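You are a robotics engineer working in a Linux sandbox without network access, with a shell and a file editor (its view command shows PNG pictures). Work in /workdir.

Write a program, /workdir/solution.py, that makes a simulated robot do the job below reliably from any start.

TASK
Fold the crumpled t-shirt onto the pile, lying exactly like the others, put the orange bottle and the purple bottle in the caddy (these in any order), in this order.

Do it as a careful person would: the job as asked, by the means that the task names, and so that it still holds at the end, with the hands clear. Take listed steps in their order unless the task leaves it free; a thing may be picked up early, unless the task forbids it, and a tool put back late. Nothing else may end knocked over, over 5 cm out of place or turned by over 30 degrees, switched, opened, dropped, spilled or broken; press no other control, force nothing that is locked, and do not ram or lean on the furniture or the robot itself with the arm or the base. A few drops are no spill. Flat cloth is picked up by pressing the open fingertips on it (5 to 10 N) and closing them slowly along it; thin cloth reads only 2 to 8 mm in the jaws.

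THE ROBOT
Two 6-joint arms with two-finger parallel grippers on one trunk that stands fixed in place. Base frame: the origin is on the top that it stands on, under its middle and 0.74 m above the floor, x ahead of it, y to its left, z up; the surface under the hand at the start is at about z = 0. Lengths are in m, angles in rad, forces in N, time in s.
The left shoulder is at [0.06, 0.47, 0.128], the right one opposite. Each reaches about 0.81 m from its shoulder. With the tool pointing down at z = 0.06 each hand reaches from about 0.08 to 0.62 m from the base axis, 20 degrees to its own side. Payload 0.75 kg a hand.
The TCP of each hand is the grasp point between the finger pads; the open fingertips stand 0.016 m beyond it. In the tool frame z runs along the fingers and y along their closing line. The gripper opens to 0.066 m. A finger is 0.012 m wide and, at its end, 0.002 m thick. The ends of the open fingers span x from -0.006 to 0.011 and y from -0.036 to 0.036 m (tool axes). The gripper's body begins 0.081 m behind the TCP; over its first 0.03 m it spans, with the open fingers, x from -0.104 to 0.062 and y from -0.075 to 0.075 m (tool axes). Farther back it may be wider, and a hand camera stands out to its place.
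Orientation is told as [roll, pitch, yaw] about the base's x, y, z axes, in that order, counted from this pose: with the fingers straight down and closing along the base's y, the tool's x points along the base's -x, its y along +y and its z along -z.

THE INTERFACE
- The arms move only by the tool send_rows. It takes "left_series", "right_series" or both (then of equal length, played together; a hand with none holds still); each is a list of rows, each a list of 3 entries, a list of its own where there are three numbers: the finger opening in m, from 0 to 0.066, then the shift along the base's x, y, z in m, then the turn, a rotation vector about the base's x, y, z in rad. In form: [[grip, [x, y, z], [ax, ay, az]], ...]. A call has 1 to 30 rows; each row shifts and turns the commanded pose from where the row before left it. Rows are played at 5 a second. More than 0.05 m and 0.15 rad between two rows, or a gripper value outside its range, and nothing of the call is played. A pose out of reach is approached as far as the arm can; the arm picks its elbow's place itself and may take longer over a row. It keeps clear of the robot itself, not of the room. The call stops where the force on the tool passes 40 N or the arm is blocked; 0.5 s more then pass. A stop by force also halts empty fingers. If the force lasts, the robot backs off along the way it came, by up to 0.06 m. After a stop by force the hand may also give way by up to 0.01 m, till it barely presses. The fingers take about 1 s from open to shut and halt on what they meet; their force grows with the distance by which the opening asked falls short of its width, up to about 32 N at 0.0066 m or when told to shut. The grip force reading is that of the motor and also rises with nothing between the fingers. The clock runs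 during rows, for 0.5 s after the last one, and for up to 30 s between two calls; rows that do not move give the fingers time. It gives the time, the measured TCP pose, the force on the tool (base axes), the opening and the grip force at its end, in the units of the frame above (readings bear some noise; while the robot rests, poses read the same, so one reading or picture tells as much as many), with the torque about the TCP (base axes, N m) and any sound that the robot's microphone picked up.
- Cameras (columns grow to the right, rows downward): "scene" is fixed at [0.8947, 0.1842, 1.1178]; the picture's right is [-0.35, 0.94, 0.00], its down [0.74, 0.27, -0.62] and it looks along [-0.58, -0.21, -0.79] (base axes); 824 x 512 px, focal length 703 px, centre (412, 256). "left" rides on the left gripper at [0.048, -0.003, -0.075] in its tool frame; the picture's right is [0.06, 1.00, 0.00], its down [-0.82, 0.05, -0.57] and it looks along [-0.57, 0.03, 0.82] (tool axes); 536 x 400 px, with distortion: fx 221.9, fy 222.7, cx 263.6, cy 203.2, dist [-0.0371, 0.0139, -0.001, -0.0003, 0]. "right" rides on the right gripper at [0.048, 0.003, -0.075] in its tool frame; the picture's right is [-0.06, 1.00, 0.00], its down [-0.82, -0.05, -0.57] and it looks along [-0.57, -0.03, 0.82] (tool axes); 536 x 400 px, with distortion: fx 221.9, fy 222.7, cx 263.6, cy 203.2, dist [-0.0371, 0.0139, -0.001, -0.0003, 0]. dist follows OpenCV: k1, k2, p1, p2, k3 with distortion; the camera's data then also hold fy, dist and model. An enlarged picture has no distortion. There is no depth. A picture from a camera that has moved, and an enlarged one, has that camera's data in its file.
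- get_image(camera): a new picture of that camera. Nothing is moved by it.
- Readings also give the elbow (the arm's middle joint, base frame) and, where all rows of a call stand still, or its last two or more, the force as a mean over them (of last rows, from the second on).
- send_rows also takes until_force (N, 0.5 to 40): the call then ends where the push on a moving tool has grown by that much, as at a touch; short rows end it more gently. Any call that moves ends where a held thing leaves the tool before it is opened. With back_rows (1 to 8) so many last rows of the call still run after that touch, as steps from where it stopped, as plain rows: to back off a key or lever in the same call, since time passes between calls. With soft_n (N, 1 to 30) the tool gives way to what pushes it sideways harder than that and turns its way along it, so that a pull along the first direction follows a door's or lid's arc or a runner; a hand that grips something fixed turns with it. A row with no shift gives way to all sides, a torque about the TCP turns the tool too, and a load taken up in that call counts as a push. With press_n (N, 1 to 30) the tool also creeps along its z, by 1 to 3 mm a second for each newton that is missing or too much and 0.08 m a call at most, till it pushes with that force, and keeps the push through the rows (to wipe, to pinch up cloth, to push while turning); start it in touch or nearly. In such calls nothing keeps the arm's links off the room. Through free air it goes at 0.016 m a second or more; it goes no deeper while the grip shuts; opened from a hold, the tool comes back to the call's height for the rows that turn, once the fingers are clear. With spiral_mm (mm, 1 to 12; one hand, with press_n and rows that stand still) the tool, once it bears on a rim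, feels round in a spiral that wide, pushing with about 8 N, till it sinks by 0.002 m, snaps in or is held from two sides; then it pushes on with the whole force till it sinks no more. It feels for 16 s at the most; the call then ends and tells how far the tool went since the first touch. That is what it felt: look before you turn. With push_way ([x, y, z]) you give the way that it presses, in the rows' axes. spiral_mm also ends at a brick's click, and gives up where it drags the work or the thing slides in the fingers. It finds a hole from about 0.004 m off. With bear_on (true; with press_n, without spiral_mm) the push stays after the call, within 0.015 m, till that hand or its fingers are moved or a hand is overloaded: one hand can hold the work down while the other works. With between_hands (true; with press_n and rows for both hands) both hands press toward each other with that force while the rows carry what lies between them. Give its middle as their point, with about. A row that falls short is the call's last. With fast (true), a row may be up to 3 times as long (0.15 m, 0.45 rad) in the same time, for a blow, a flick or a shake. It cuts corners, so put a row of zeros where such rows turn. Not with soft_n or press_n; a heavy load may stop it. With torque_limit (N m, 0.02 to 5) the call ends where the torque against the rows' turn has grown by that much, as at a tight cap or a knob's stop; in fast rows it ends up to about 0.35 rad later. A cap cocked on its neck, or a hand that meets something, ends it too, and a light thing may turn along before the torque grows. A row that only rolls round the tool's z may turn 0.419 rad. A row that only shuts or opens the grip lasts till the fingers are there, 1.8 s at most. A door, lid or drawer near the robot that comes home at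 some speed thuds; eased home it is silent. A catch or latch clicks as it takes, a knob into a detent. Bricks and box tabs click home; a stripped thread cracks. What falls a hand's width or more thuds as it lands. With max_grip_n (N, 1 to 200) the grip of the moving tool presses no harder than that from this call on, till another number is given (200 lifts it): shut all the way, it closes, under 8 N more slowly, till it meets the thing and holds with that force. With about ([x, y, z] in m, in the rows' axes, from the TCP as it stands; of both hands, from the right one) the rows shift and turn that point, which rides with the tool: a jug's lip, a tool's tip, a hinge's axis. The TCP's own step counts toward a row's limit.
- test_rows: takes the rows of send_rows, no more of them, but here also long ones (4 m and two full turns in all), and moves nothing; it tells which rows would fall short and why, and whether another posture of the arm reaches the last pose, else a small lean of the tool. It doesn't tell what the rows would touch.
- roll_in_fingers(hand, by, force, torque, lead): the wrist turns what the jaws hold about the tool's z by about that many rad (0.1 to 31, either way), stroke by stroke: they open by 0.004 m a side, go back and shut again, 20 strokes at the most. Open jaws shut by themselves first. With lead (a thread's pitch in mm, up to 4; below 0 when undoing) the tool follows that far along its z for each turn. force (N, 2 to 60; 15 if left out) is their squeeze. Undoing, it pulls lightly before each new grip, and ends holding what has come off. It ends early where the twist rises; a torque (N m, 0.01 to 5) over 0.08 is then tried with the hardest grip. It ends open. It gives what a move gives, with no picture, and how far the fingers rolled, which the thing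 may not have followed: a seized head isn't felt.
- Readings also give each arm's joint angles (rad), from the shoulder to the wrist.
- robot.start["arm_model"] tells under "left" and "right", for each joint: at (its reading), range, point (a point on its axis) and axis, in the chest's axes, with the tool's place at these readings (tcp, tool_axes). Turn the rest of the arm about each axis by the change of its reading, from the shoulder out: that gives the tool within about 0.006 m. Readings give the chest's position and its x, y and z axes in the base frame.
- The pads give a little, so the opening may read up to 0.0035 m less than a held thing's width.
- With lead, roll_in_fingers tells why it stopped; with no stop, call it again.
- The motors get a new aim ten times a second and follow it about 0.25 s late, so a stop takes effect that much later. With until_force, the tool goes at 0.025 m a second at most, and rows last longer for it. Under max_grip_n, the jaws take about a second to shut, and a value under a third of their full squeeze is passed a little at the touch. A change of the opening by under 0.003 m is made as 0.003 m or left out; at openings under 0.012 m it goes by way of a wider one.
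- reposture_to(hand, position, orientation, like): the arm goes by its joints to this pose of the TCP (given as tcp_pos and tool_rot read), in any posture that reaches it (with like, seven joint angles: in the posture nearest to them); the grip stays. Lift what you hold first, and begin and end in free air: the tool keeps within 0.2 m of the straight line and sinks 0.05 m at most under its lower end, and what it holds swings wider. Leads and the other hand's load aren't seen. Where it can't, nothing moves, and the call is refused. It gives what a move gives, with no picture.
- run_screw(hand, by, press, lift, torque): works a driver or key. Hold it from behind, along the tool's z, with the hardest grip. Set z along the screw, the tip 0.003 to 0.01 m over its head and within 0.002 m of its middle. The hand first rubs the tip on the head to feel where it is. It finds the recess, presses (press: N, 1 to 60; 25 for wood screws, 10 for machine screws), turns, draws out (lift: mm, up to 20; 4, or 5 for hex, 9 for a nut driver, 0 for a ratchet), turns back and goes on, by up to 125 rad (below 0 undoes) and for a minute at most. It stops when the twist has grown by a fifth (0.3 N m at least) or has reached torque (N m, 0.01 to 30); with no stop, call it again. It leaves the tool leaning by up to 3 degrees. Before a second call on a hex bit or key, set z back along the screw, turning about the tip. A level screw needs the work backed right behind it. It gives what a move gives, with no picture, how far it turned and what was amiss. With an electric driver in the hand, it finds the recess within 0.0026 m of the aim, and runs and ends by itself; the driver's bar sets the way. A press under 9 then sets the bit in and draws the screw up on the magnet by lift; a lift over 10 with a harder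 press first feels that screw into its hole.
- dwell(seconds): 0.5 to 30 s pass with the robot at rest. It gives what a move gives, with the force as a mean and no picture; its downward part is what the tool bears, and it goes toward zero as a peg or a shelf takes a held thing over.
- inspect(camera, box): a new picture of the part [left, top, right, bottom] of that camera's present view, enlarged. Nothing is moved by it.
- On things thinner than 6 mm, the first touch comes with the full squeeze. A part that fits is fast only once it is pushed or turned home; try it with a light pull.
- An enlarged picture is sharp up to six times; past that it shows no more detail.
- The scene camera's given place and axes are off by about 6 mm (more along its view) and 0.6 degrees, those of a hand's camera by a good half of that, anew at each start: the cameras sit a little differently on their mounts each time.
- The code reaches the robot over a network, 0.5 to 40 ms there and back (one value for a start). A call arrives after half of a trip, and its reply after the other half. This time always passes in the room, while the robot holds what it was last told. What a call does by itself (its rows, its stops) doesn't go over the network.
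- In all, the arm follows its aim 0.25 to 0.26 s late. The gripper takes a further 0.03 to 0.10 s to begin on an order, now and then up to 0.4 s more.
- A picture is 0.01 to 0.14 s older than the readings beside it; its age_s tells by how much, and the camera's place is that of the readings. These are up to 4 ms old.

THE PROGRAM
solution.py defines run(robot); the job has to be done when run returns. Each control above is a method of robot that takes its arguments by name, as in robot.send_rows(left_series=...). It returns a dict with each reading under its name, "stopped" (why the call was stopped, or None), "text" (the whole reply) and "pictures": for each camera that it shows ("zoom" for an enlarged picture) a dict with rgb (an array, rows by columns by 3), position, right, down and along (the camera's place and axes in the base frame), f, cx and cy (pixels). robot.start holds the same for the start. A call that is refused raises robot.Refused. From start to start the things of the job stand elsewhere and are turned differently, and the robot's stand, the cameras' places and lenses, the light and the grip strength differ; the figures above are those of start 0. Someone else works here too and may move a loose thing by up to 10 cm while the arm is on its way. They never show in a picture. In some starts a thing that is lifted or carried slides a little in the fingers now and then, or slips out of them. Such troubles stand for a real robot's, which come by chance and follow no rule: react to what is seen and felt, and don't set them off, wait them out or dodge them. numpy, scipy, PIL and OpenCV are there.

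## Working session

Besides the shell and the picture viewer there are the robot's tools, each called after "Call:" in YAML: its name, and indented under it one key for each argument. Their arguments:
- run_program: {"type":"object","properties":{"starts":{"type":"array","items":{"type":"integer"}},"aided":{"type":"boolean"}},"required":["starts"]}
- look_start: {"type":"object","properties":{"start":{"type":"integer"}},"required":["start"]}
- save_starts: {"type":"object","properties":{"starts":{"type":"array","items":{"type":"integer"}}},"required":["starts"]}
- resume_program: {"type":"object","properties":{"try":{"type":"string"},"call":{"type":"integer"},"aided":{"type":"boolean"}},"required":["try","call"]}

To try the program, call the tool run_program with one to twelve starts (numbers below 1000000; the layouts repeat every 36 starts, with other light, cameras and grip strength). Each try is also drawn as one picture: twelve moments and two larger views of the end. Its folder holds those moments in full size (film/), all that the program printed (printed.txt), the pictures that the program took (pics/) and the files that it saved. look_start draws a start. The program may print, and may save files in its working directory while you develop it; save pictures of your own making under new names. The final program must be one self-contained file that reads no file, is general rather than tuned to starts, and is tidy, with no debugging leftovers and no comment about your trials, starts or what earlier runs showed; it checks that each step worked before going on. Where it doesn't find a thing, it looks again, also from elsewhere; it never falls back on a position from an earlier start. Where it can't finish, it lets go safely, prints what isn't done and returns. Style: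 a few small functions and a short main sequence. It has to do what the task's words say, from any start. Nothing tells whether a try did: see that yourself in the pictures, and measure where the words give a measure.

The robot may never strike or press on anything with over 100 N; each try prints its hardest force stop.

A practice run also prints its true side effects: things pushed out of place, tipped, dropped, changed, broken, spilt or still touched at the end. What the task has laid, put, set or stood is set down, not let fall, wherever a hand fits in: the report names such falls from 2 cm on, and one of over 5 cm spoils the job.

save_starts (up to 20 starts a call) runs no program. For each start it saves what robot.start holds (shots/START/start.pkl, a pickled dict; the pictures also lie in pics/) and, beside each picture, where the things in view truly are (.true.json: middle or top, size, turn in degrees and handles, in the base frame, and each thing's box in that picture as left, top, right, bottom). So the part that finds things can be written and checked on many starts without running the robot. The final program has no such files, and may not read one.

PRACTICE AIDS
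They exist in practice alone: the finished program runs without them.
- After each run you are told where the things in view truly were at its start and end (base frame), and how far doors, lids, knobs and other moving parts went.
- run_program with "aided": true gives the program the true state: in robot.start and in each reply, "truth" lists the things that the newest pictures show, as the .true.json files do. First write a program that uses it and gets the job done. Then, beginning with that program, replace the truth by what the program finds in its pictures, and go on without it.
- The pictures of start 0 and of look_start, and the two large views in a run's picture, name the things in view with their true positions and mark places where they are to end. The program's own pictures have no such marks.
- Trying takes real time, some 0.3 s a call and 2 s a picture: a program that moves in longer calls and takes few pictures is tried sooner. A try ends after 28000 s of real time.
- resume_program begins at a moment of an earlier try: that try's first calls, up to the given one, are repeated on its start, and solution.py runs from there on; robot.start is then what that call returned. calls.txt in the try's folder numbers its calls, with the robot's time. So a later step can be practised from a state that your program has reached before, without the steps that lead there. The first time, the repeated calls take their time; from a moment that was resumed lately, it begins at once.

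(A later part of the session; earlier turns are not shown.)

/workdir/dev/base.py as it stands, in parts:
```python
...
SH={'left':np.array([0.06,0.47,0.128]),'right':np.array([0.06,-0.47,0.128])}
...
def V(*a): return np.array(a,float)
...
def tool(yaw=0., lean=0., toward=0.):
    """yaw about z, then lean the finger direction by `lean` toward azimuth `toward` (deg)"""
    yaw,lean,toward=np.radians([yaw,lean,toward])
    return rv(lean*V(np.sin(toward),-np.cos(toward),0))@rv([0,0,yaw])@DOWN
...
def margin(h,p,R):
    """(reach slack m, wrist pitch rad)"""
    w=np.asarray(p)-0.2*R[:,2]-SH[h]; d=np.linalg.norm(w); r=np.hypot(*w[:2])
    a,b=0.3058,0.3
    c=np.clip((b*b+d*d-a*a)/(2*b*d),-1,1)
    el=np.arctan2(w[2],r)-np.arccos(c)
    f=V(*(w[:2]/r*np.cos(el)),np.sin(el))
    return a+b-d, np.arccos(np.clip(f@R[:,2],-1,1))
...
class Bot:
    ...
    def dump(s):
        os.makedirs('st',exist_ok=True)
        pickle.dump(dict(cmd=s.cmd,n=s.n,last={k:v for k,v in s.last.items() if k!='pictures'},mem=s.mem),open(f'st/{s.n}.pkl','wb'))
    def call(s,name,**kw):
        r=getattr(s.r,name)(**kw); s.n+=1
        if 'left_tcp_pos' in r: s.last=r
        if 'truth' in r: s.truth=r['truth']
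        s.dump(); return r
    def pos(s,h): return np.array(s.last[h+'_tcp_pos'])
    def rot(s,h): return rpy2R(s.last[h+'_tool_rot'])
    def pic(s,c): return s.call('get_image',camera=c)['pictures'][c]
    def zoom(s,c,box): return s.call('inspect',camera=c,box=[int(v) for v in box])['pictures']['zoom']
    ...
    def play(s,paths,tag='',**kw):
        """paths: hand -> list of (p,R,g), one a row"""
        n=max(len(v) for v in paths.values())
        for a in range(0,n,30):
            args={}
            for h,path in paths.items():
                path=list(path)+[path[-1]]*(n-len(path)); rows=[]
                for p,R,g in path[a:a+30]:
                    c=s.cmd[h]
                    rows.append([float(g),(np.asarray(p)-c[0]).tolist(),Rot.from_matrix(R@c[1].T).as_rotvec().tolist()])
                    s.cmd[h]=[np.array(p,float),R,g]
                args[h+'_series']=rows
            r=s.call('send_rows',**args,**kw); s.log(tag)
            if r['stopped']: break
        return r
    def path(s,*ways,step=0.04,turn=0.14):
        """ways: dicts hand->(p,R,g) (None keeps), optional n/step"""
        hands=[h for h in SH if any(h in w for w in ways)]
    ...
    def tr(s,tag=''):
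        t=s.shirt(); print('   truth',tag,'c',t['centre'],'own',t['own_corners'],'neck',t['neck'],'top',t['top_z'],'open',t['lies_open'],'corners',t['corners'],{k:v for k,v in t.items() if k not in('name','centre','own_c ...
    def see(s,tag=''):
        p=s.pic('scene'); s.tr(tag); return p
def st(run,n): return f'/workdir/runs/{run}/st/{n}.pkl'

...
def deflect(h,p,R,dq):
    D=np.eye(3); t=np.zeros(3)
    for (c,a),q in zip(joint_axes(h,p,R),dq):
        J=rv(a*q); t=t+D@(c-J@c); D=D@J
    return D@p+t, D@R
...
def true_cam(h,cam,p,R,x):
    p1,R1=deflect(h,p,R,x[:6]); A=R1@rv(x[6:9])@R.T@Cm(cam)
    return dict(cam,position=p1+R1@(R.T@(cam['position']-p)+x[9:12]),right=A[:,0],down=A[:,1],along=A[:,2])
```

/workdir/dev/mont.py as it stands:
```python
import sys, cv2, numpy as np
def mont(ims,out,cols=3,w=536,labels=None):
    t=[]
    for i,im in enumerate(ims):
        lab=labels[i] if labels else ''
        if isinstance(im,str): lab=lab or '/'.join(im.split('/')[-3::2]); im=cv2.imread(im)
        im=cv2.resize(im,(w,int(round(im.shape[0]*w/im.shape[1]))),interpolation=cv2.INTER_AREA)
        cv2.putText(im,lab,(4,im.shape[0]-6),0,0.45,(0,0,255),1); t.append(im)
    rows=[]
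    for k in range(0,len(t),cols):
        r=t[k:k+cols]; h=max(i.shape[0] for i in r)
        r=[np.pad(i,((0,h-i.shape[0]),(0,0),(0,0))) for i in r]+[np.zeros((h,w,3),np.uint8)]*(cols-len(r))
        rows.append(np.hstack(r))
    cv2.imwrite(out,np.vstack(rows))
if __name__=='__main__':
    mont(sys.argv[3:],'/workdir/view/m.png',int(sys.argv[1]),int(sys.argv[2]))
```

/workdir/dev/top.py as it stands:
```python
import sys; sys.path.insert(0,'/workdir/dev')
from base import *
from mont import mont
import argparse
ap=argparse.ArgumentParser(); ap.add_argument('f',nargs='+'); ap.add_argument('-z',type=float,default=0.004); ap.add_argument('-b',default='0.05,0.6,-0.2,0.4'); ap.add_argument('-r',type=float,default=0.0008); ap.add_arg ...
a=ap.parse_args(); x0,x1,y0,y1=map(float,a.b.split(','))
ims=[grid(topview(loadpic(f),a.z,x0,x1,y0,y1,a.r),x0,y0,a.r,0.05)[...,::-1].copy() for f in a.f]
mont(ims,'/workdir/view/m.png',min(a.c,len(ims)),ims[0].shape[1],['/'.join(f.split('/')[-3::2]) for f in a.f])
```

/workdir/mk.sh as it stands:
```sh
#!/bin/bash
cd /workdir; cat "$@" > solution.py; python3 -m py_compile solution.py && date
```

View /workdir/view/m.png

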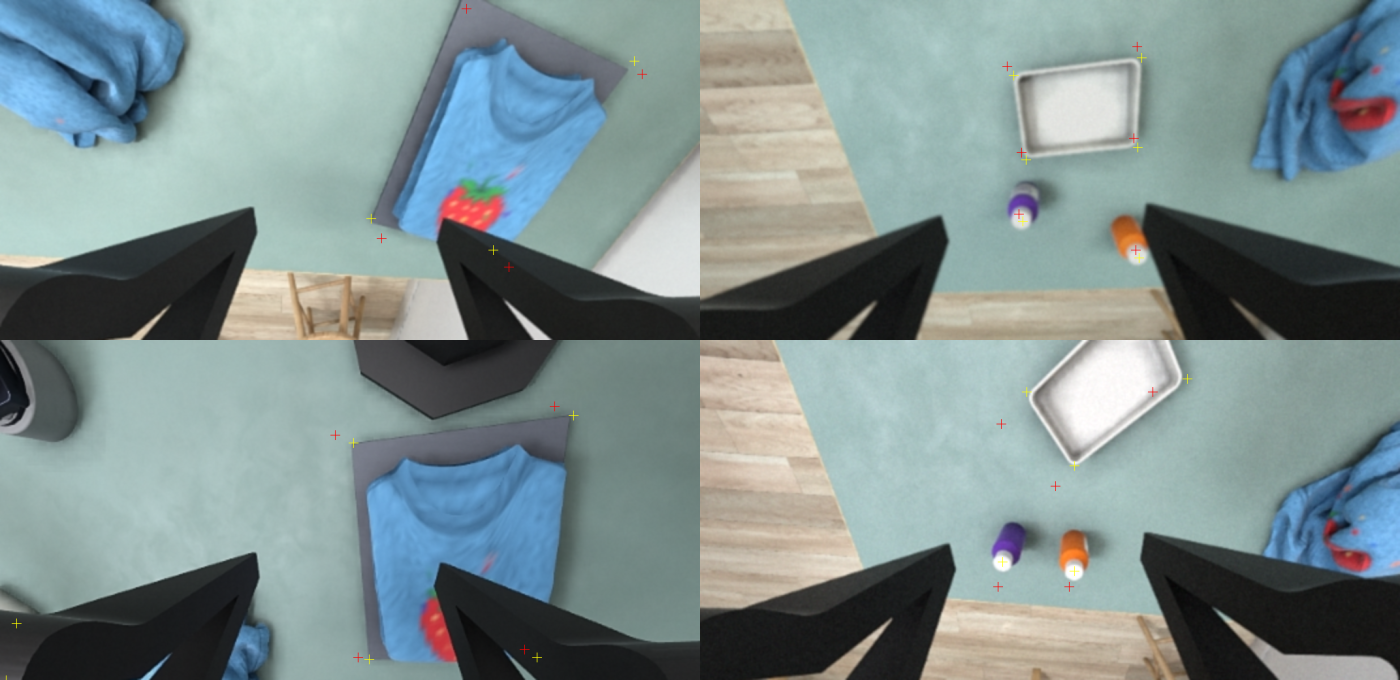

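```bash
cd /workdir; cat > dev/hi.py <<'E'
def hand(heading=0.,lean=0.): return tool(heading,lean,heading)
CAL1={'left':np.r_[np.radians([-1.5,0.1,-0.2,3.9,-1.7,-3.4,-0.3,-0.1,0]),0.0028,-0.0018,-0.0018],'right':np.r_[np.radians([-0.4,0,-0.1,0.7,1.5,-0.7,0.3,-0.2,0]),-0.0017,0.0008,0.003]}
class Rob(Bot):
    """poses are true fingertip poses"""
    def __init__(s,robot,state=None,cal=None):
        super().__init__(robot,state); s.cal=cal or s.mem.get('cal') or {h:np.zeros(12) for h in SH}; s.mem['cal']=s.cal
    def true(s,h,p,R):
        p,R=deflect(h,p,R,s.cal[h][:6]); return p+0.016*R[:,2],R
    def aim(s,h): return [*s.true(h,*s.cmd[h][:2]),s.cmd[h][2]]
    def tip(s,h): return s.true(h,s.pos(h),s.rot(h))[0]
    def mv(s,*ways,step=0.04,turn=0.14,tag='',**kw):
        keep=s.cmd; s.cmd={h:s.aim(h) for h in SH}
        P=s.path(*ways,step=step,turn=turn); s.cmd=keep
        P={h:[(*deflect(h,p-0.016*R[:,2],R,-s.cal[h][:6]),g) for p,R,g in v] for h,v in P.items()}
        return s.play(P,tag=tag,**kw)
    def log(s,tag=''):
        r=s.last; o=f"[{s.n}] {tag} t={r['time_s']} w={time.time()-s.t0:.0f}"
        for h in SH:
            o+=f" | {h[0]} {np.round(s.tip(h)*1000).astype(int)} e{np.round((s.pos(h)-s.cmd[h][0])*1000).astype(int)} F{np.round(r[h+'_ft_force']).astype(int)} g{r[h+'_gripper_width']}"
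        ex={k:v for k,v in r.items() if not(k.startswith(('left_','right_','chest')) or 'joints allow' in k or k in('text','pictures','truth','time_s')) and v is not None}
        print(o,ex or '',flush=True)
    def view(s,h):
        c=true_cam(h,s.pic(h),s.pos(h),s.rot(h),s.cal[h]); pickle.dump(c,open(f'st/view{s.n}_{h}.pkl','wb')); return c
    def rel(s,d,hs=SH): return {h:(s.aim(h)[0]+d,) for h in hs}
    def pinch(s,T,w=0.03,depth=0.004,hover=0.04,via=None):
        """T: hand->(xyz,R)"""
        dep=depth if isinstance(depth,dict) else {h:depth for h in T}
        ways=[{h:(V(*p[:2],via),R,w) for h,(p,R) in T.items()}] if via else []
        s.mv(*ways,{h:(p+V(0,0,hover),R,w) for h,(p,R) in T.items()},{h:(p+V(0,0,0.015),) for h,(p,R) in T.items()},tag='hover')
        e={h:(s.tip(h)-s.aim(h)[0])*V(1,1,0) for h in T}
        s.mv({**{h:(p-e[h]-V(0,0,dep[h]),) for h,(p,R) in T.items()},'n':2},tag='press')
        s.mv({h:(None,None,0.) for h in T},tag='shut')
    def drop(s,hs=SH,w=0.03,up=V(0,0,0.06)):
        s.mv({h:(None,None,w) for h in hs},s.rel(up,hs),tag='drop')
    def park(s):
        s.mv({'left':(V(0.25,0.45,0.2),hand()),'right':(V(0.25,-0.35,0.2),hand())},step=0.047,tag='park')
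    def shot(s,tag='',box=(230,200,600,500)):
        s.zoom('scene',box); s.tr(tag)
E
cat > dev/e5.py <<'E'
def run(robot):
    b=Rob(robot,st('007_start1',29),CAL1)
    b.pinch({'left':(V(0.322,0.18,0),hand(-25)),'right':(V(0.315,0.0,0),hand(25,5))},w=0.025,depth={'left':0.004,'right':-0.002},via=0.12)
    b.mv(b.rel(V(0.01,0,0.05))); b.shot(); b.view('left'); b.view('right')
    b.mv({'left':(V(0.42,0.18,0.11),),'right':(V(0.42,0.0,0.11),hand(35,20))}); b.shot()
E
./mk.sh dev/base.py dev/hi.py dev/e5.py
cat > last.sh <<'E'
#!/bin/bash
# last.sh cols width pattern n
cd /workdir; R=$(ls -d runs/* | tail -1); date; python3 dev/mont.py $1 $2 $(ls $R/pics/*.png | grep -E "$3" | tail -$4)
E
chmod +x last.sh
```

```text
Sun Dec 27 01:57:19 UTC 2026
```

Call:
resume_program:
  try: "007_start1"
  call: 29
  aided: true

```text
start 1: the program ran to its end; ended at 44 s after 9 calls; force stops 0; side effects: paint shirt is still touched; picture: runs/009_start1/film.png
truly, at the start (base frame, m): painting t-shirt middle [0.272, 0.044, 0.032], its own corners (two of the hem, then the upper outer ends) [[0.349, 0.064, 0.001], [0.279, 0.042, 0.001], [0.205, 0.133, 0.001], [0.341, -0.021, 0.001]], the middle of its top edge [0.185, 0.051, 0.005], 20% lying open; orange bottle middle [0.444, -0.199, 0.044], turned 108.0 degrees; paint caddy top [0.286, -0.271, 0.004], turned -86.0 degrees; purple bottle middle [0.389, -0.338, 0.044], turned -79.0 degrees; folded t-shirt middle [0.35, 0.497, 0.039], turned 80.0 degrees; folded t-shirt middle [0.342, 0.503, 0.018], turned 79.0 degrees; shirt board middle [0.345, 0.495, 0.004], turned 79.0 degrees; caddy middle [0.286, -0.271, 0.02], turned -86.0 degrees
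truly, at the end (base frame, m): painting t-shirt middle [0.351, 0.086, 0.018], its own corners (two of the hem, then the upper outer ends) [[0.159, -0.052, 0.002], [0.179, 0.22, 0.002], [0.412, 0.307, 0.013], [0.369, -0.107, 0.025]], the middle of its top edge [0.403, 0.084, 0.097], 63% lying open; orange bottle middle [0.444, -0.199, 0.044], turned 108.0 degrees; paint caddy top [0.286, -0.271, 0.004], turned -86.0 degrees; purple bottle middle [0.389, -0.338, 0.044], turned -79.0 degrees; caddy middle [0.286, -0.271, 0.02], turned -86.0 degrees; folded t-shirt middle [0.35, 0.497, 0.039], turned 80.0 degrees; folded t-shirt middle [0.342, 0.503, 0.018], turned 79.0 degrees; shirt board middle [0.345, 0.495, 0.004], turned 79.0 degrees
[30] hover t=35.0 w=4 | l [322 181  17] e[0 1 2] F[1 0 1] g0.0238 | r [314  -2  16] e[-1 -2  1] F[1 2 2] g0.0241 
[31] press t=36.0 w=11 | l [323 179   5] e[1 0 9] F[-4  3 18] g0.0238 | r [315   0   5] e[-1 -2  3] F[0 1 5] g0.0241 
[32] shut t=41.5 w=52 | l [324 177   5] e[ 2 -2  9] F[-1 -1 15] g0.0047 | r [315   0   5] e[-1 -2  3] F[0 0 7] g0.0047 
[33]  t=42.9 w=65 | l [327 183  36] e[ -5   3 -10] F[-1 -1 -3] g0.0014 | r [319  -4  33] e[ -7  -5 -19] F[ 0  0 -2] g0.0022 
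   truth  c [0.333, 0.085, 0.008] own [[0.159, -0.052, 0.002], [0.179, 0.22, 0.002], [0.398, 0.311, 0.013], [0.37, -0.127, 0.012]] neck [0.31, 0.087, 0.035] top 0.047 open 0.63 corners [[0.416, 0.314, 0.003], [0.174, 0.231, 0.002], [0.158, -0.052, 0.013], [0.39, -0.135, 0.004]] {}
[37]  t=44.2 w=83 | l [416 182 106] e[-4  1 -4] F[-3  1 -1] g0.0014 | r [415  -6  86] e[ -5  -5 -24] F[ 1  2 -2] g0.0022 
   truth  c [0.351, 0.086, 0.018] own [[0.159, -0.052, 0.002], [0.179, 0.22, 0.002], [0.412, 0.307, 0.013], [0.37, -0.107, 0.025]] neck [0.403, 0.084, 0.097] top 0.115 open 0.63 corners [[0.413, -0.101, 0.001], [0.409, 0.327, 0.013], [0.174, 0.231, 0.002], [0.157, -0.052, 0.013]] {}
```

```bash
cd /workdir; ./last.sh 2 700 . 4
```

```text
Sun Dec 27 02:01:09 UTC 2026
```

View /workdir/view/m.png

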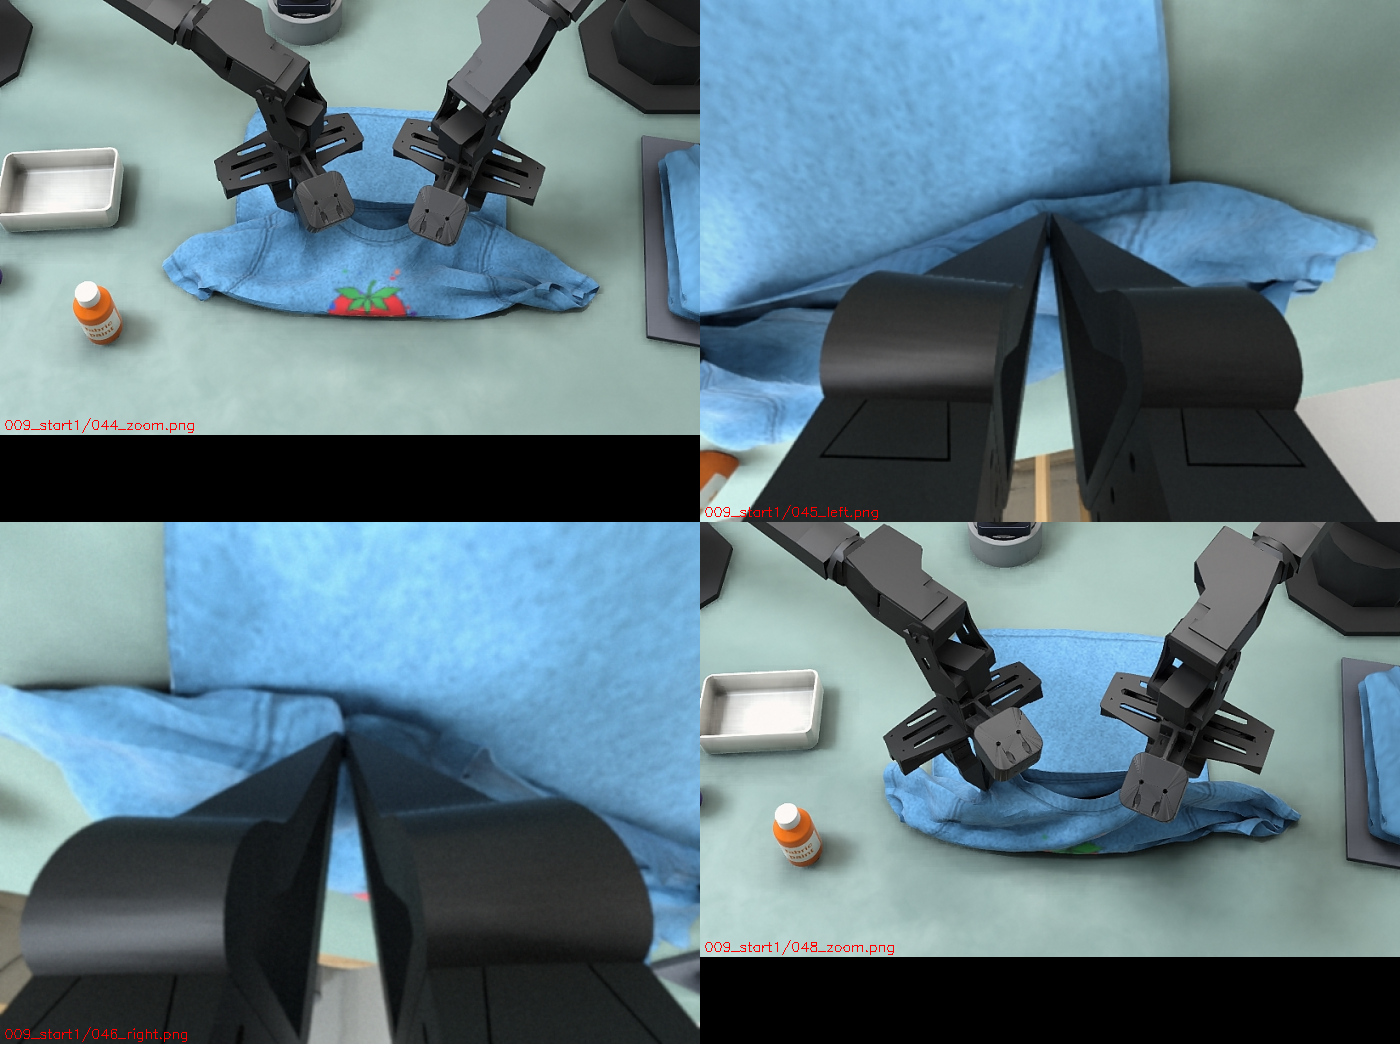

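```bash
cd /workdir; python3 - <<'E'
import sys; sys.path.insert(0,'dev')
exec(open('dev/base.py').read()); exec(open('dev/hi.py').read())
for h,y in(('left',0.17),('right',-0.01)):
  for x,z in((0.14,0.44),(0.3,0.44),(0.3,0.25),(0.5,0.01)):
    o=[]
    for hd in (0,30,55):
      for lean in range(0,95,5):
        R=hand(hd*(1 if h=='right' else -1),lean); s,w=margin(h,V(x,y,z)-0.016*R[:,2],R)
        if s>0.015 and w<2.15: o.append((hd,lean)); break
    print(h,x,z,o)
E
cat > dev/e6.py <<'E'
def run(robot):
    b=Rob(robot,st('009_start1',38),CAL1)
    def both(x,z,lean,w=0.093): return {'left':(V(x,0.08+w,z),hand(-30,lean)),'right':(V(x,0.08-w,z+0.015),hand(35,lean))}
    b.mv(both(0.33,0.25,30),both(0.22,0.44,60),both(0.15,0.44,60),{'n':3},step=0.035); b.see()
    b.mv(both(0.14,0.41,55),both(0.25,0.29,35),both(0.40,0.13,20),both(0.52,0.012,20),step=0.025); b.shot()
    r=b.mv({h:(None,None,0.03) for h in SH}); print(r['text'])
    b.mv(b.rel(V(0,0,0.08))); b.park(); b.shot()
E
./mk.sh dev/base.py dev/hi.py dev/e6.py
```

```text
left 0.14 0.44 [(0, 45), (30, 20), (55, 15)]
left 0.3 0.44 [(0, 35), (30, 25), (55, 25)]
left 0.3 0.25 [(0, 0), (30, 0), (55, 0)]
left 0.5 0.01 [(0, 0), (30, 0), (55, 0)]
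right 0.14 0.44 [(0, 85), (30, 55), (55, 40)]
right 0.3 0.44 [(0, 75), (30, 55), (55, 50)]
right 0.3 0.25 [(0, 20), (30, 15), (55, 10)]
right 0.5 0.01 [(0, 25), (30, 15), (55, 15)]
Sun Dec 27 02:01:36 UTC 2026
```

Call:
resume_program:
  try: "009_start1"
  call: 38
  aided: true

```text
start 1: the program ran to its end; ended at 64 s after 8 calls; force stops 0; side effects: none; picture: runs/010_start1/film.png
truly, at the start (base frame, m): painting t-shirt middle [0.272, 0.044, 0.032], its own corners (two of the hem, then the upper outer ends) [[0.349, 0.064, 0.001], [0.279, 0.042, 0.001], [0.205, 0.133, 0.001], [0.341, -0.021, 0.001]], the middle of its top edge [0.185, 0.051, 0.005], 20% lying open; orange bottle middle [0.444, -0.199, 0.044], turned 108.0 degrees; paint caddy top [0.286, -0.271, 0.004], turned -86.0 degrees; purple bottle middle [0.389, -0.338, 0.044], turned -79.0 degrees; folded t-shirt middle [0.35, 0.497, 0.039], turned 80.0 degrees; folded t-shirt middle [0.342, 0.503, 0.018], turned 79.0 degrees; shirt board middle [0.345, 0.495, 0.004], turned 79.0 degrees; caddy middle [0.286, -0.271, 0.02], turned -86.0 degrees
truly, at the end (base frame, m): painting t-shirt middle [0.36, 0.062, 0.009], its own corners (two of the hem, then the upper outer ends) [[0.19, -0.036, 0.003], [0.174, 0.154, 0.004], [0.424, 0.209, 0.001], [0.412, -0.067, 0.015]], the middle of its top edge [0.508, 0.084, 0.028], 71% lying open; orange bottle middle [0.444, -0.199, 0.044], turned 108.0 degrees; paint caddy top [0.286, -0.271, 0.004], turned -86.0 degrees; purple bottle middle [0.389, -0.338, 0.044], turned -79.0 degrees; folded t-shirt middle [0.35, 0.497, 0.039], turned 80.0 degrees; caddy middle [0.286, -0.271, 0.02], turned -86.0 degrees; folded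 t-shirt middle [0.342, 0.503, 0.018], turned 79.0 degrees; shirt board middle [0.345, 0.495, 0.004], turned 79.0 degrees
[39]  t=48.4 w=40 | l [150 172 438] e[ 0 -1 -3] F[ 1  2 -4] g0.0014 | r [148 -10 451] e[-2  3 -4] F[ 2 -5 -6] g0.0022 
   truth  c [0.17, 0.062, 0.269] own [[0.237, -0.049, 0.073], [0.225, 0.147, 0.048], [0.209, 0.171, 0.295], [0.149, -0.047, 0.32]] neck [0.132, 0.078, 0.436] top 0.461 open 0.15 corners [[0.241, -0.058, 0.104], [0.203, 0.183, 0.288], [0.137, 0.2, 0.278], [0.153, -0.073, 0.303]] {}
[41]  t=54.0 w=97 | l [513 174  10] e[-7  1 -2] F[-4  1  4] g0.0014 | r [513 -15  21] e[-7 -2 -6] F[-8 -8  0] g0.0022 
   truth  c [0.361, 0.061, 0.009] own [[0.19, -0.036, 0.003], [0.174, 0.154, 0.004], [0.424, 0.209, 0.001], [0.412, -0.066, 0.015]] neck [0.498, 0.078, 0.019] top 0.046 open 0.7 corners [[0.524, -0.026, 0.005], [0.514, 0.191, 0.008], [0.159, 0.169, 0.016], [0.176, -0.074, 0.013]] {}
[43]  t=60.4 w=136 | l [513 174   9] e[-7  1 -2] F[-2  0  0] g0.0302 | r [515 -15  21] e[-5 -2 -6] F[-4 -4  0] g0.0302 
time_s: 60.4
left_tcp_pos: [0.5052, 0.1841, 0.0225]
left_tool_rot: [-0.044, -0.3, -0.51]
left_ft_force: [-1.9, -0.2, 0.4]
left_mean force: [-1.82, 1.1, -0.08]
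left_moment: [-0.09, -0.05, 0.01]
left_gripper_width: 0.0302
left_grip_force: 0.1
left_joint angles: [0.56, 0.539, 0.0, 1.524, 0.04, 0.777, 0.017]
left_elbow: [0.2339, 0.3609, 0.3548]
right_tcp_pos: [0.5118, -0.0132, 0.0369]
right_tool_rot: [-0.002, -0.372, 0.613]
right_ft_force: [-4.0, -4.4, -0.4]
right_mean force: [-5.08, -5.19, -0.07]
right_moment: [0.14, -0.1, -0.03]
right_gripper_width: 0.0302
right_grip_force: 0.0
right_joint angles: [0.813, 0.916, 0.0, 0.789, -0.086, 1.075, 0.229]
right_elbow: [0.248, -0.271, 0.2631]
left joints allow a turn about the tool's z of: [2.967, -2.967]
right joints allow a turn about the tool's z of: [2.793, -3.142]
chest position: [-0.0001, 0.0001, 0.1282]
chest axes: [[1.0, 0.0, 0.0], [0.0, 1.0, 0.0], [0.0, 0.0, 1.0]]
[44]  t=61.4 w=143 | l [515 175  72] e[ -5   2 -20] F[ 0  0 -2] g0.0302 | r [517 -16  98] e[-3 -3 -9] F[-7 -8 -1] g0.0302 
[45] park t=63.9 w=151 | l [252 449 201] e[ 2 -1  1] F[ 3 -1  1] g0.0302 | r [ 253 -349  201] e[3 1 1] F[3 2 2] g0.0302 
   truth  c [0.36, 0.062, 0.009] own [[0.19, -0.036, 0.003], [0.174, 0.154, 0.004], [0.424, 0.209, 0.001], [0.412, -0.067, 0.015]] neck [0.508, 0.084, 0.028] top 0.046 open 0.71 corners [[0.52, 0.185, 0.008], [0.159, 0.169, 0.016], [0.176, -0.074, 0.013], [0.439, -0.101, 0.008]] {}
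```

```bash
cd /workdir; ./last.sh 2 700 . 3
```

```text
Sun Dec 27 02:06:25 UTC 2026
```

View /workdir/view/m.png

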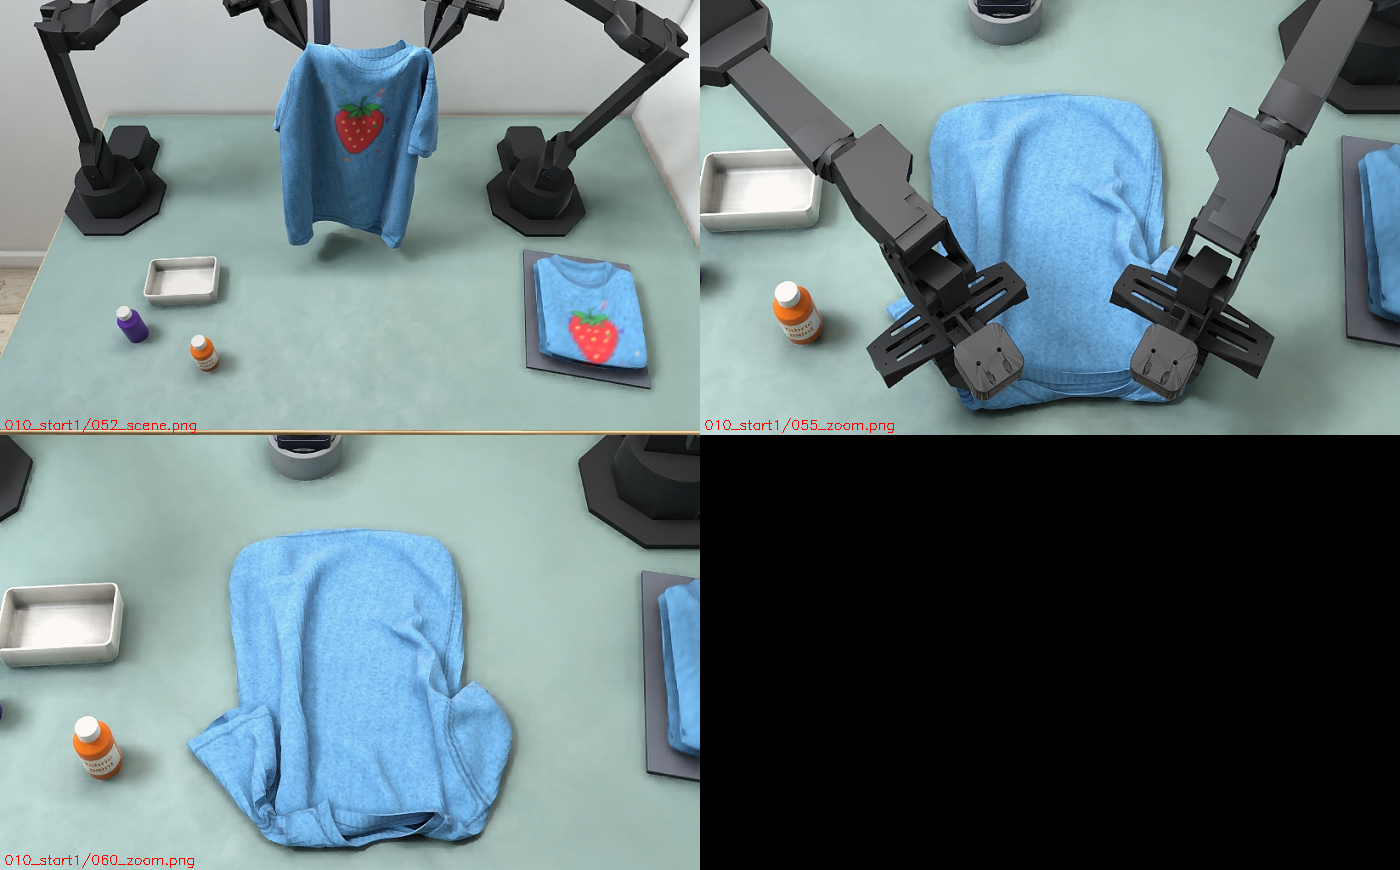

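```bash
cd /workdir; tail -18 runs/010_start1/calls.txt | tr '\n' ';'; cat > dev/e7.py <<'E'
def run(robot):
    b=Rob(robot,None,CAL1)
    a=b.aim('left'); print(deflect('left',a[0]-0.016*a[1][:,2],a[1],-b.cal['left'][:6])[0]-b.cmd['left'][0])
    def t(tag,rows,**kw):
        t0=b.last['time_s']; r=b.call('send_rows',left_series=rows,**kw); print(tag,round(r['time_s']-t0,2),r['left_gripper_width'])
    Z=[0,0,0]
    for g in (0.03,0,0.03): t(f'zero {g}',[[g,Z,Z]])
    for g in (0,0.03): t(f'tiny {g}',[[g,[1e-5,0,1e-5],[1e-5,0,0]]])
    for g in (0,0.03): t(f'1mm {g}',[[g,[1e-3,0,0],Z]])
    for g in (0.,0.03): b.mv({'left':(None,None,g)},tag='mv')
    for g in (0.,0.03): b.mv({h:(None,None,g) for h in SH},tag='mv2')
    t('fast',[[0.03,[0,-0.1,-0.05],Z],[0.03,[0,-0.05,0],Z]],fast=True); b.log()
E
./mk.sh dev/base.py dev/hi.py dev/e7.py
```

```text
29 31.9 s inspect;30 35.0 s send_rows;31 36.0 s send_rows;32 41.5 s send_rows;33 42.9 s send_rows;34 43.0 s inspect;35 43.0 s get_image;36 43.0 s get_image;37 44.2 s send_rows;38 44.2 s inspect;39 48.4 s send_rows;40 48.4 s get_image;41 54.0 s send_rows;42 54.0 s inspect;43 60.4 s send_rows;44 61.4 s send_rows;45 63.9 s send_rows;46 64.0 s inspect;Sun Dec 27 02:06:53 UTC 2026
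```

Call:
run_program:
  starts: [1]
  aided: true

```text
start 1: the program ran to its end; ended at 14 s after 12 calls; force stops 0; side effects: none; picture: runs/011_start1/film.png
truly, at the start (base frame, m): painting t-shirt middle [0.272, 0.044, 0.032], its own corners (two of the hem, then the upper outer ends) [[0.349, 0.064, 0.001], [0.279, 0.042, 0.001], [0.205, 0.133, 0.001], [0.341, -0.021, 0.001]], the middle of its top edge [0.185, 0.051, 0.005], 20% lying open; orange bottle middle [0.444, -0.199, 0.044], turned 108.0 degrees; paint caddy top [0.286, -0.271, 0.004], turned -86.0 degrees; purple bottle middle [0.389, -0.338, 0.044], turned -79.0 degrees; folded t-shirt middle [0.35, 0.497, 0.039], turned 80.0 degrees; folded t-shirt middle [0.342, 0.503, 0.018], turned 79.0 degrees; shirt board middle [0.345, 0.495, 0.004], turned 79.0 degrees; caddy middle [0.286, -0.271, 0.02], turned -86.0 degrees
truly, at the end (base frame, m): painting t-shirt middle [0.272, 0.044, 0.032], its own corners (two of the hem, then the upper outer ends) [[0.349, 0.064, 0.001], [0.279, 0.042, 0.001], [0.205, 0.133, 0.001], [0.341, -0.021, 0.001]], the middle of its top edge [0.185, 0.051, 0.005], 20% lying open; orange bottle middle [0.444, -0.199, 0.044], turned 108.0 degrees; paint caddy top [0.286, -0.271, 0.004], turned -86.0 degrees; purple bottle middle [0.389, -0.338, 0.044], turned -79.0 degrees; folded t-shirt middle [0.35, 0.497, 0.039], turned 80.0 degrees; folded t-shirt middle [0.342, 0.503, 0.018], turned 79.0 degrees; shirt board middle [0.345, 0.495, 0.004], turned 79.0 degrees; caddy middle [0.286, -0.271, 0.02], turned -86.0 degrees
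[ 0.  0. -0.]
zero 0.03 1.6 0.0299
zero 0 1.1 0.0
zero 0.03 1.1 0.0299
tiny 0 1.2 0.0
tiny 0.03 1.1 0.0299
1mm 0 1.2 0.0
1mm 0.03 1.3 0.0299
[8] mv t=9.7 w=8 | l [308 477 309] e[ 1  0 -1] F[-2  0 -1] g0.0 | r [ 308 -332  322] e[0 0 0] F[0 1 0] g0.0659 
[9] mv t=10.8 w=9 | l [308 477 309] e[ 1  0 -1] F[ 0  0 -1] g0.0299 | r [ 308 -332  322] e[0 0 0] F[-1 -1  0] g0.0659 
[10] mv2 t=12.3 w=11 | l [309 477 309] e[ 1  0 -1] F[-1  0 -1] g0.0 | r [ 308 -331  321] e[0 1 0] F[3 2 3] g0.0 
[11] mv2 t=13.5 w=12 | l [309 477 309] e[ 1  0 -1] F[-1  0 -1] g0.0299 | r [ 308 -331  322] e[0 1 0] F[1 0 0] g0.0299 
fast 0.9 0.0299
[12]  t=14.4 w=13 | l [309 326 257] e[  -1 -146  -53] F[-2  2 -2] g0.0299 | r [ 308 -331  322] e[0 1 0] F[-1  0  0] g0.0299
```

```bash
cd /workdir; cat > dev/e8.py <<'E'
def run(robot):
    b=Rob(robot,st('006_start1',22),CAL1)
    yc=0.08; w=0.21
    def both(x,z,lean=0,ww=w): return {'left':(V(x,yc+ww,z),tool(-80,lean,-40)),'right':(V(x,yc-ww,z),tool(-60,lean,60))}
    b.mv(both(0.09,0.30,15),tag='back',step=0.03); b.see()
    b.mv({**both(0.09,0.27,10),'n':3},both(0.17,0.18,5),both(0.30,0.07,0),both(0.375,0.012,0),step=0.025,tag='lay')
    b.drop(); b.park(); b.shot()
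E
./mk.sh dev/base.py dev/hi.py dev/e8.py
```

```text
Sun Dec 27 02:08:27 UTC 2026
```

Call:
resume_program:
  try: "006_start1"
  call: 22
  aided: true

```text
start 1: the program ran to its end; ended at 33 s after 6 calls; force stops 0; side effects: none; picture: runs/012_start1/film.png
truly, at the start (base frame, m): painting t-shirt middle [0.272, 0.044, 0.032], its own corners (two of the hem, then the upper outer ends) [[0.349, 0.064, 0.001], [0.279, 0.042, 0.001], [0.205, 0.133, 0.001], [0.341, -0.021, 0.001]], the middle of its top edge [0.185, 0.051, 0.005], 20% lying open; orange bottle middle [0.444, -0.199, 0.044], turned 108.0 degrees; paint caddy top [0.286, -0.271, 0.004], turned -86.0 degrees; purple bottle middle [0.389, -0.338, 0.044], turned -79.0 degrees; folded t-shirt middle [0.35, 0.497, 0.039], turned 80.0 degrees; folded t-shirt middle [0.342, 0.503, 0.018], turned 79.0 degrees; shirt board middle [0.345, 0.495, 0.004], turned 79.0 degrees; caddy middle [0.286, -0.271, 0.02], turned -86.0 degrees
truly, at the end (base frame, m): painting t-shirt middle [0.289, 0.081, 0.007], its own corners (two of the hem, then the upper outer ends) [[0.128, -0.048, 0.002], [0.118, 0.225, 0.002], [0.353, 0.309, 0.009], [0.367, -0.114, 0.018]], the middle of its top edge [0.238, 0.089, 0.007], 63% lying open; orange bottle middle [0.444, -0.199, 0.044], turned 108.0 degrees; paint caddy top [0.286, -0.271, 0.004], turned -86.0 degrees; purple bottle middle [0.389, -0.338, 0.044], turned -79.0 degrees; folded t-shirt middle [0.35, 0.497, 0.039], turned 80.0 degrees; caddy middle [0.286, -0.271, 0.02], turned -86.0 degrees; folded t-shirt middle [0.342, 0.503, 0.018], turned 79.0 degrees; shirt board middle [0.345, 0.495, 0.004], turned 79.0 degrees
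[23] back t=24.5 w=27 | l [ 92 291 299] e[ 2  1 -1] F[ 0  1 -4] g0.004 | r [  91 -127  297] e[ 0  4 -3] F[0 6 2] g0.0032 
   truth  c [0.087, 0.074, 0.217] own [[0.097, -0.062, 0.032], [0.098, 0.227, 0.043], [0.081, 0.295, 0.284], [0.087, -0.117, 0.299]] neck [0.059, 0.085, 0.184] top 0.317 open 0.15 corners [[0.103, -0.133, 0.294], [0.09, 0.311, 0.284], [0.078, 0.308, 0.276], [0.077, -0.123, 0.271]] {}
[25] lay t=28.9 w=56 | l [367 290  11] e[-7 -1  0] F[-4  0  1] g0.004 | r [ 366 -131   10] e[-9  0 -2] F[-4 -2  1] g0.0032 
[26] drop t=30.4 w=69 | l [370 292  62] e[ -5   2 -10] F[ 0 -1 -2] g0.0299 | r [ 370 -134   56] e[ -5  -4 -17] F[-1  0 -2] g0.0302 
[27] park t=33.0 w=77 | l [249 449 198] e[-1 -1 -2] F[ 1  0 -1] g0.0299 | r [ 251 -348  200] e[1 2 0] F[2 2 2] g0.0302 
   truth  c [0.289, 0.081, 0.007] own [[0.128, -0.048, 0.002], [0.118, 0.225, 0.002], [0.353, 0.309, 0.009], [0.367, -0.114, 0.018]] neck [0.238, 0.089, 0.007] top 0.04 open 0.63 corners [[0.38, -0.133, 0.025], [0.384, 0.303, 0.002], [0.117, 0.232, 0.01], [0.123, -0.058, 0.004]] {}
```

```bash
cd /workdir; cat > ltop.sh <<'E'
#!/bin/bash
cd /workdir; R=$(ls -d runs/* | tail -1); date; n=$1; shift; python3 dev/top.py $(ls $R/pics/*zoom.png | tail -$n) "$@"
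E
chmod +x ltop.sh; ./ltop.sh 1
```

```text
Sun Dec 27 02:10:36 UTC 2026
```

View /workdir/view/m.png

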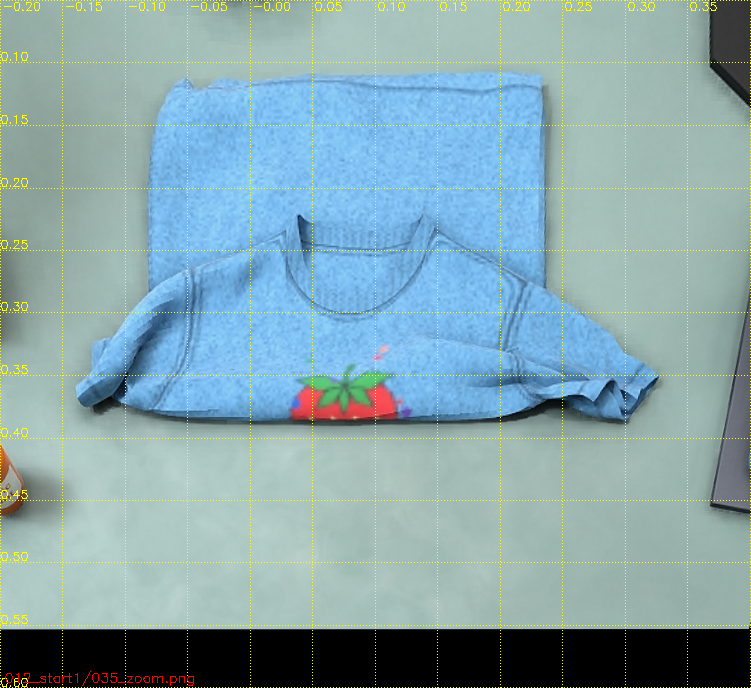

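```bash
cd /workdir; cat > dev/e9.py <<'E'
def run(robot):
    b=Rob(robot,st('012_start1',28),CAL1)
    b.pinch({'left':(V(0.265,0.192,0.004),hand(-25,35)),'right':(V(0.258,-0.018,0.004),hand(25,35))},w=0.025,depth=0.004,via=0.12)
    ways=[]
    for a in (30,60,90,120,150,175):
        x=0.385-0.12*np.cos(np.radians(a))+0.012*a/180; z=0.10*np.sin(np.radians(a))+0.003
        ways.append({'left':(V(x,0.195,z),hand(-25,35-a/175*35)),'right':(V(x,-0.021,z+0.005),hand(25,35-a/175*15))})
    b.mv(*ways,b.rel(V(0,0,0),()) or {'n':1},step=0.03); b.shot()
    b.drop(up=V(0.01,0,0.06)); b.park(); b.shot()
E
./mk.sh dev/base.py dev/hi.py dev/e9.py
```

```text
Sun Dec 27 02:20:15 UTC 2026
```

Call:
resume_program:
  try: "012_start1"
  call: 28
  aided: true

```text
start 1: the program ran to its end; ended at 49 s after 8 calls; force stops 0; side effects: none; picture: runs/013_start1/film.png
truly, at the start (base frame, m): painting t-shirt middle [0.272, 0.044, 0.032], its own corners (two of the hem, then the upper outer ends) [[0.349, 0.064, 0.001], [0.279, 0.042, 0.001], [0.205, 0.133, 0.001], [0.341, -0.021, 0.001]], the middle of its top edge [0.185, 0.051, 0.005], 20% lying open; orange bottle middle [0.444, -0.199, 0.044], turned 108.0 degrees; paint caddy top [0.286, -0.271, 0.004], turned -86.0 degrees; purple bottle middle [0.389, -0.338, 0.044], turned -79.0 degrees; folded t-shirt middle [0.35, 0.497, 0.039], turned 80.0 degrees; folded t-shirt middle [0.342, 0.503, 0.018], turned 79.0 degrees; shirt board middle [0.345, 0.495, 0.004], turned 79.0 degrees; caddy middle [0.286, -0.271, 0.02], turned -86.0 degrees
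truly, at the end (base frame, m): painting t-shirt middle [0.299, 0.07, 0.008], its own corners (two of the hem, then the upper outer ends) [[0.155, -0.07, 0.011], [0.121, 0.195, 0.01], [0.342, 0.304, 0.009], [0.369, -0.115, 0.019]], the middle of its top edge [0.254, 0.069, 0.017], 59% lying open; orange bottle middle [0.444, -0.199, 0.044], turned 108.0 degrees; paint caddy top [0.286, -0.271, 0.004], turned -86.0 degrees; purple bottle middle [0.389, -0.338, 0.044], turned -79.0 degrees; caddy middle [0.286, -0.271, 0.02], turned -86.0 degrees; folded t-shirt middle [0.35, 0.497, 0.039], turned 80.0 degrees; folded t-shirt middle [0.342, 0.503, 0.018], turned 79.0 degrees; shirt board middle [0.345, 0.495, 0.004], turned 79.0 degrees
[29] hover t=36.3 w=6 | l [265 192  22] e[0 0 3] F[0 0 1] g0.0238 | r [257 -20  19] e[-1 -2  0] F[0 2 2] g0.0241 
[30] press t=37.2 w=10 | l [267 190   9] e[ 1 -2  8] F[-3  2 13] g0.0238 | r [259 -16   8] e[-1  0  7] F[-2 -1  9] g0.0241 
[31] shut t=43.2 w=51 | l [267 188   9] e[ 2 -4  8] F[ 0 -2 13] g0.004 | r [258 -15   8] e[-1  1  7] F[-1 -1 10] g0.0018 
[32]  t=45.2 w=67 | l [297 200  61] e[-223   14   42] F[-1  1  0] g0.0 | r [297 -27  56] e[-225   -6   37] F[0 0 0] g0.0018 {'stopped': 'stopped in row 4 (left hand): the held thing left the tool; the commanded pose is now the measured one', 'stopped in row 4 (left hand)': 'the held thing left the tool; the commanded pose is now the measured one'}
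   truth  c [0.3, 0.071, 0.011] own [[0.16, -0.069, 0.01], [0.121, 0.195, 0.01], [0.342, 0.304, 0.009], [0.37, -0.115, 0.018]] neck [0.256, 0.07, 0.025] top 0.066 open 0.59 corners [[0.383, -0.134, 0.016], [0.374, 0.299, 0.002], [0.119, 0.203, 0.002], [0.167, -0.079, 0.009]] {}
[34] drop t=46.8 w=76 | l [308 202 113] e[-224   14   35] F[ 0  0 -2] g0.0299 | r [304 -27 103] e[-228   -6   25] F[ 0  0 -2] g0.0299 
[35] park t=49.3 w=79 | l [ 25 439 243] e[-219    9   42] F[ 0  1 -2] g0.0299 | r [  37 -357  242] e[-222   -3   41] F[ 1  0 -2] g0.0299 
   truth  c [0.299, 0.07, 0.008] own [[0.155, -0.07, 0.011], [0.121, 0.195, 0.01], [0.342, 0.304, 0.009], [0.369, -0.115, 0.019]] neck [0.254, 0.069, 0.017] top 0.048 open 0.59 corners [[0.381, -0.134, 0.018], [0.374, 0.299, 0.002], [0.119, 0.204, 0.002], [0.169, -0.086, 0.011]] {}
```

```bash
cd /workdir; ./ltop.sh 2
```

```text
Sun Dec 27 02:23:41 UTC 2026
```

View /workdir/view/m.png

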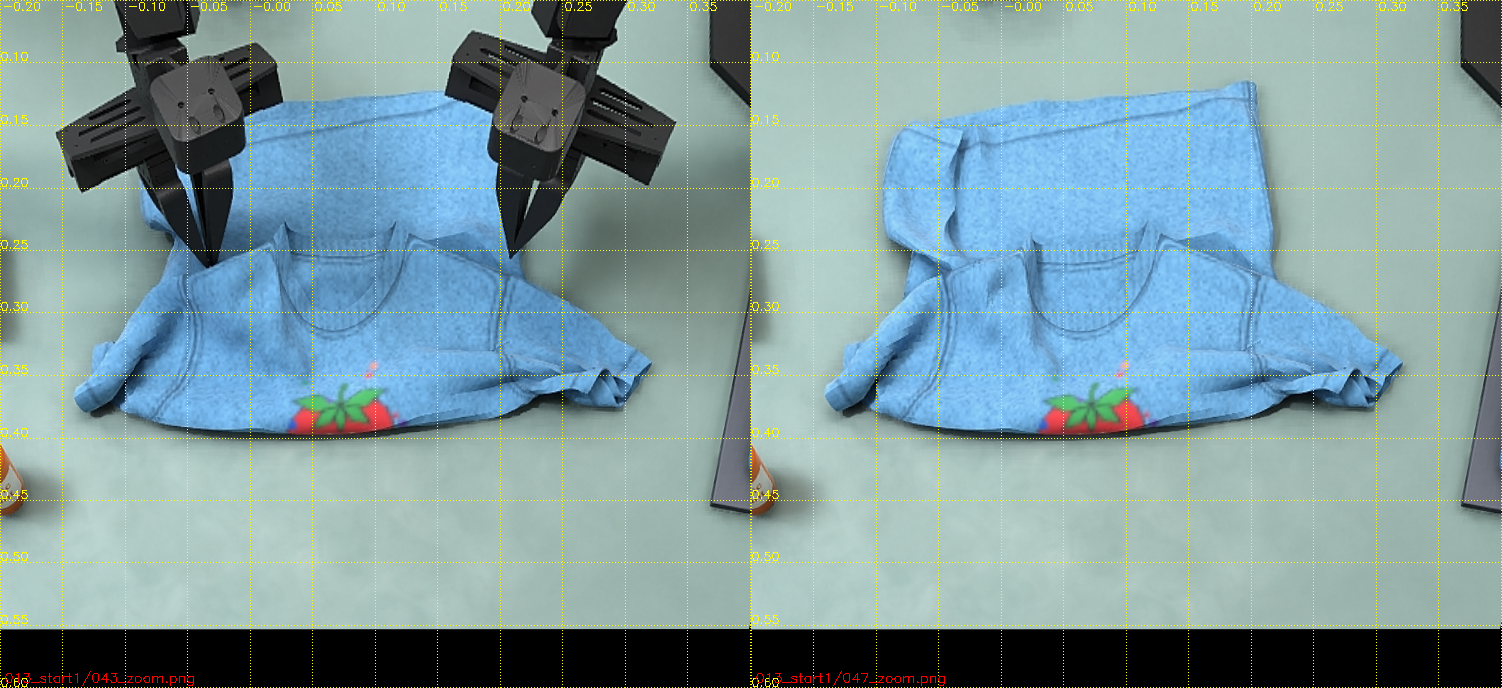

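```bash
cd /workdir; python3 - <<'E'
s=open('dev/base.py').read()
s=s.replace("""            if r['stopped']: break
""","""            if r['stopped']:
                for h in paths: s.cmd[h]=[s.pos(h),s.rot(h),s.cmd[h][2]]
                s.dump(); break
""")
open('dev/base.py','w').write(s)
E
cat > dev/e9.py <<'E'
def run(robot):
    b=Rob(robot,st('012_start1',28),CAL1)
    b.pinch({'left':(V(0.276,0.192,0.004),hand(-25,0)),'right':(V(0.269,-0.018,0.004),hand(25,0))},w=0.022,depth=0.002,via=0.12)
    ways=[]
    for a in (30,60,90,120,150,175):
        x=0.385-0.11*np.cos(np.radians(a))+0.02*a/180; z=0.10*np.sin(np.radians(a))+0.002
        ways.append({'left':(V(x,0.197,z),hand(-25,0)),'right':(V(x,-0.021,z+0.008),hand(35,a/175*15))})
    b.mv(*ways,{'n':1},step=0.03); b.shot()
    b.drop(up=V(0.02,0,0.06)); b.park(); b.shot()
E
./mk.sh dev/base.py dev/hi.py dev/e9.py
```

```text
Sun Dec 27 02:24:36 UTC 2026
```

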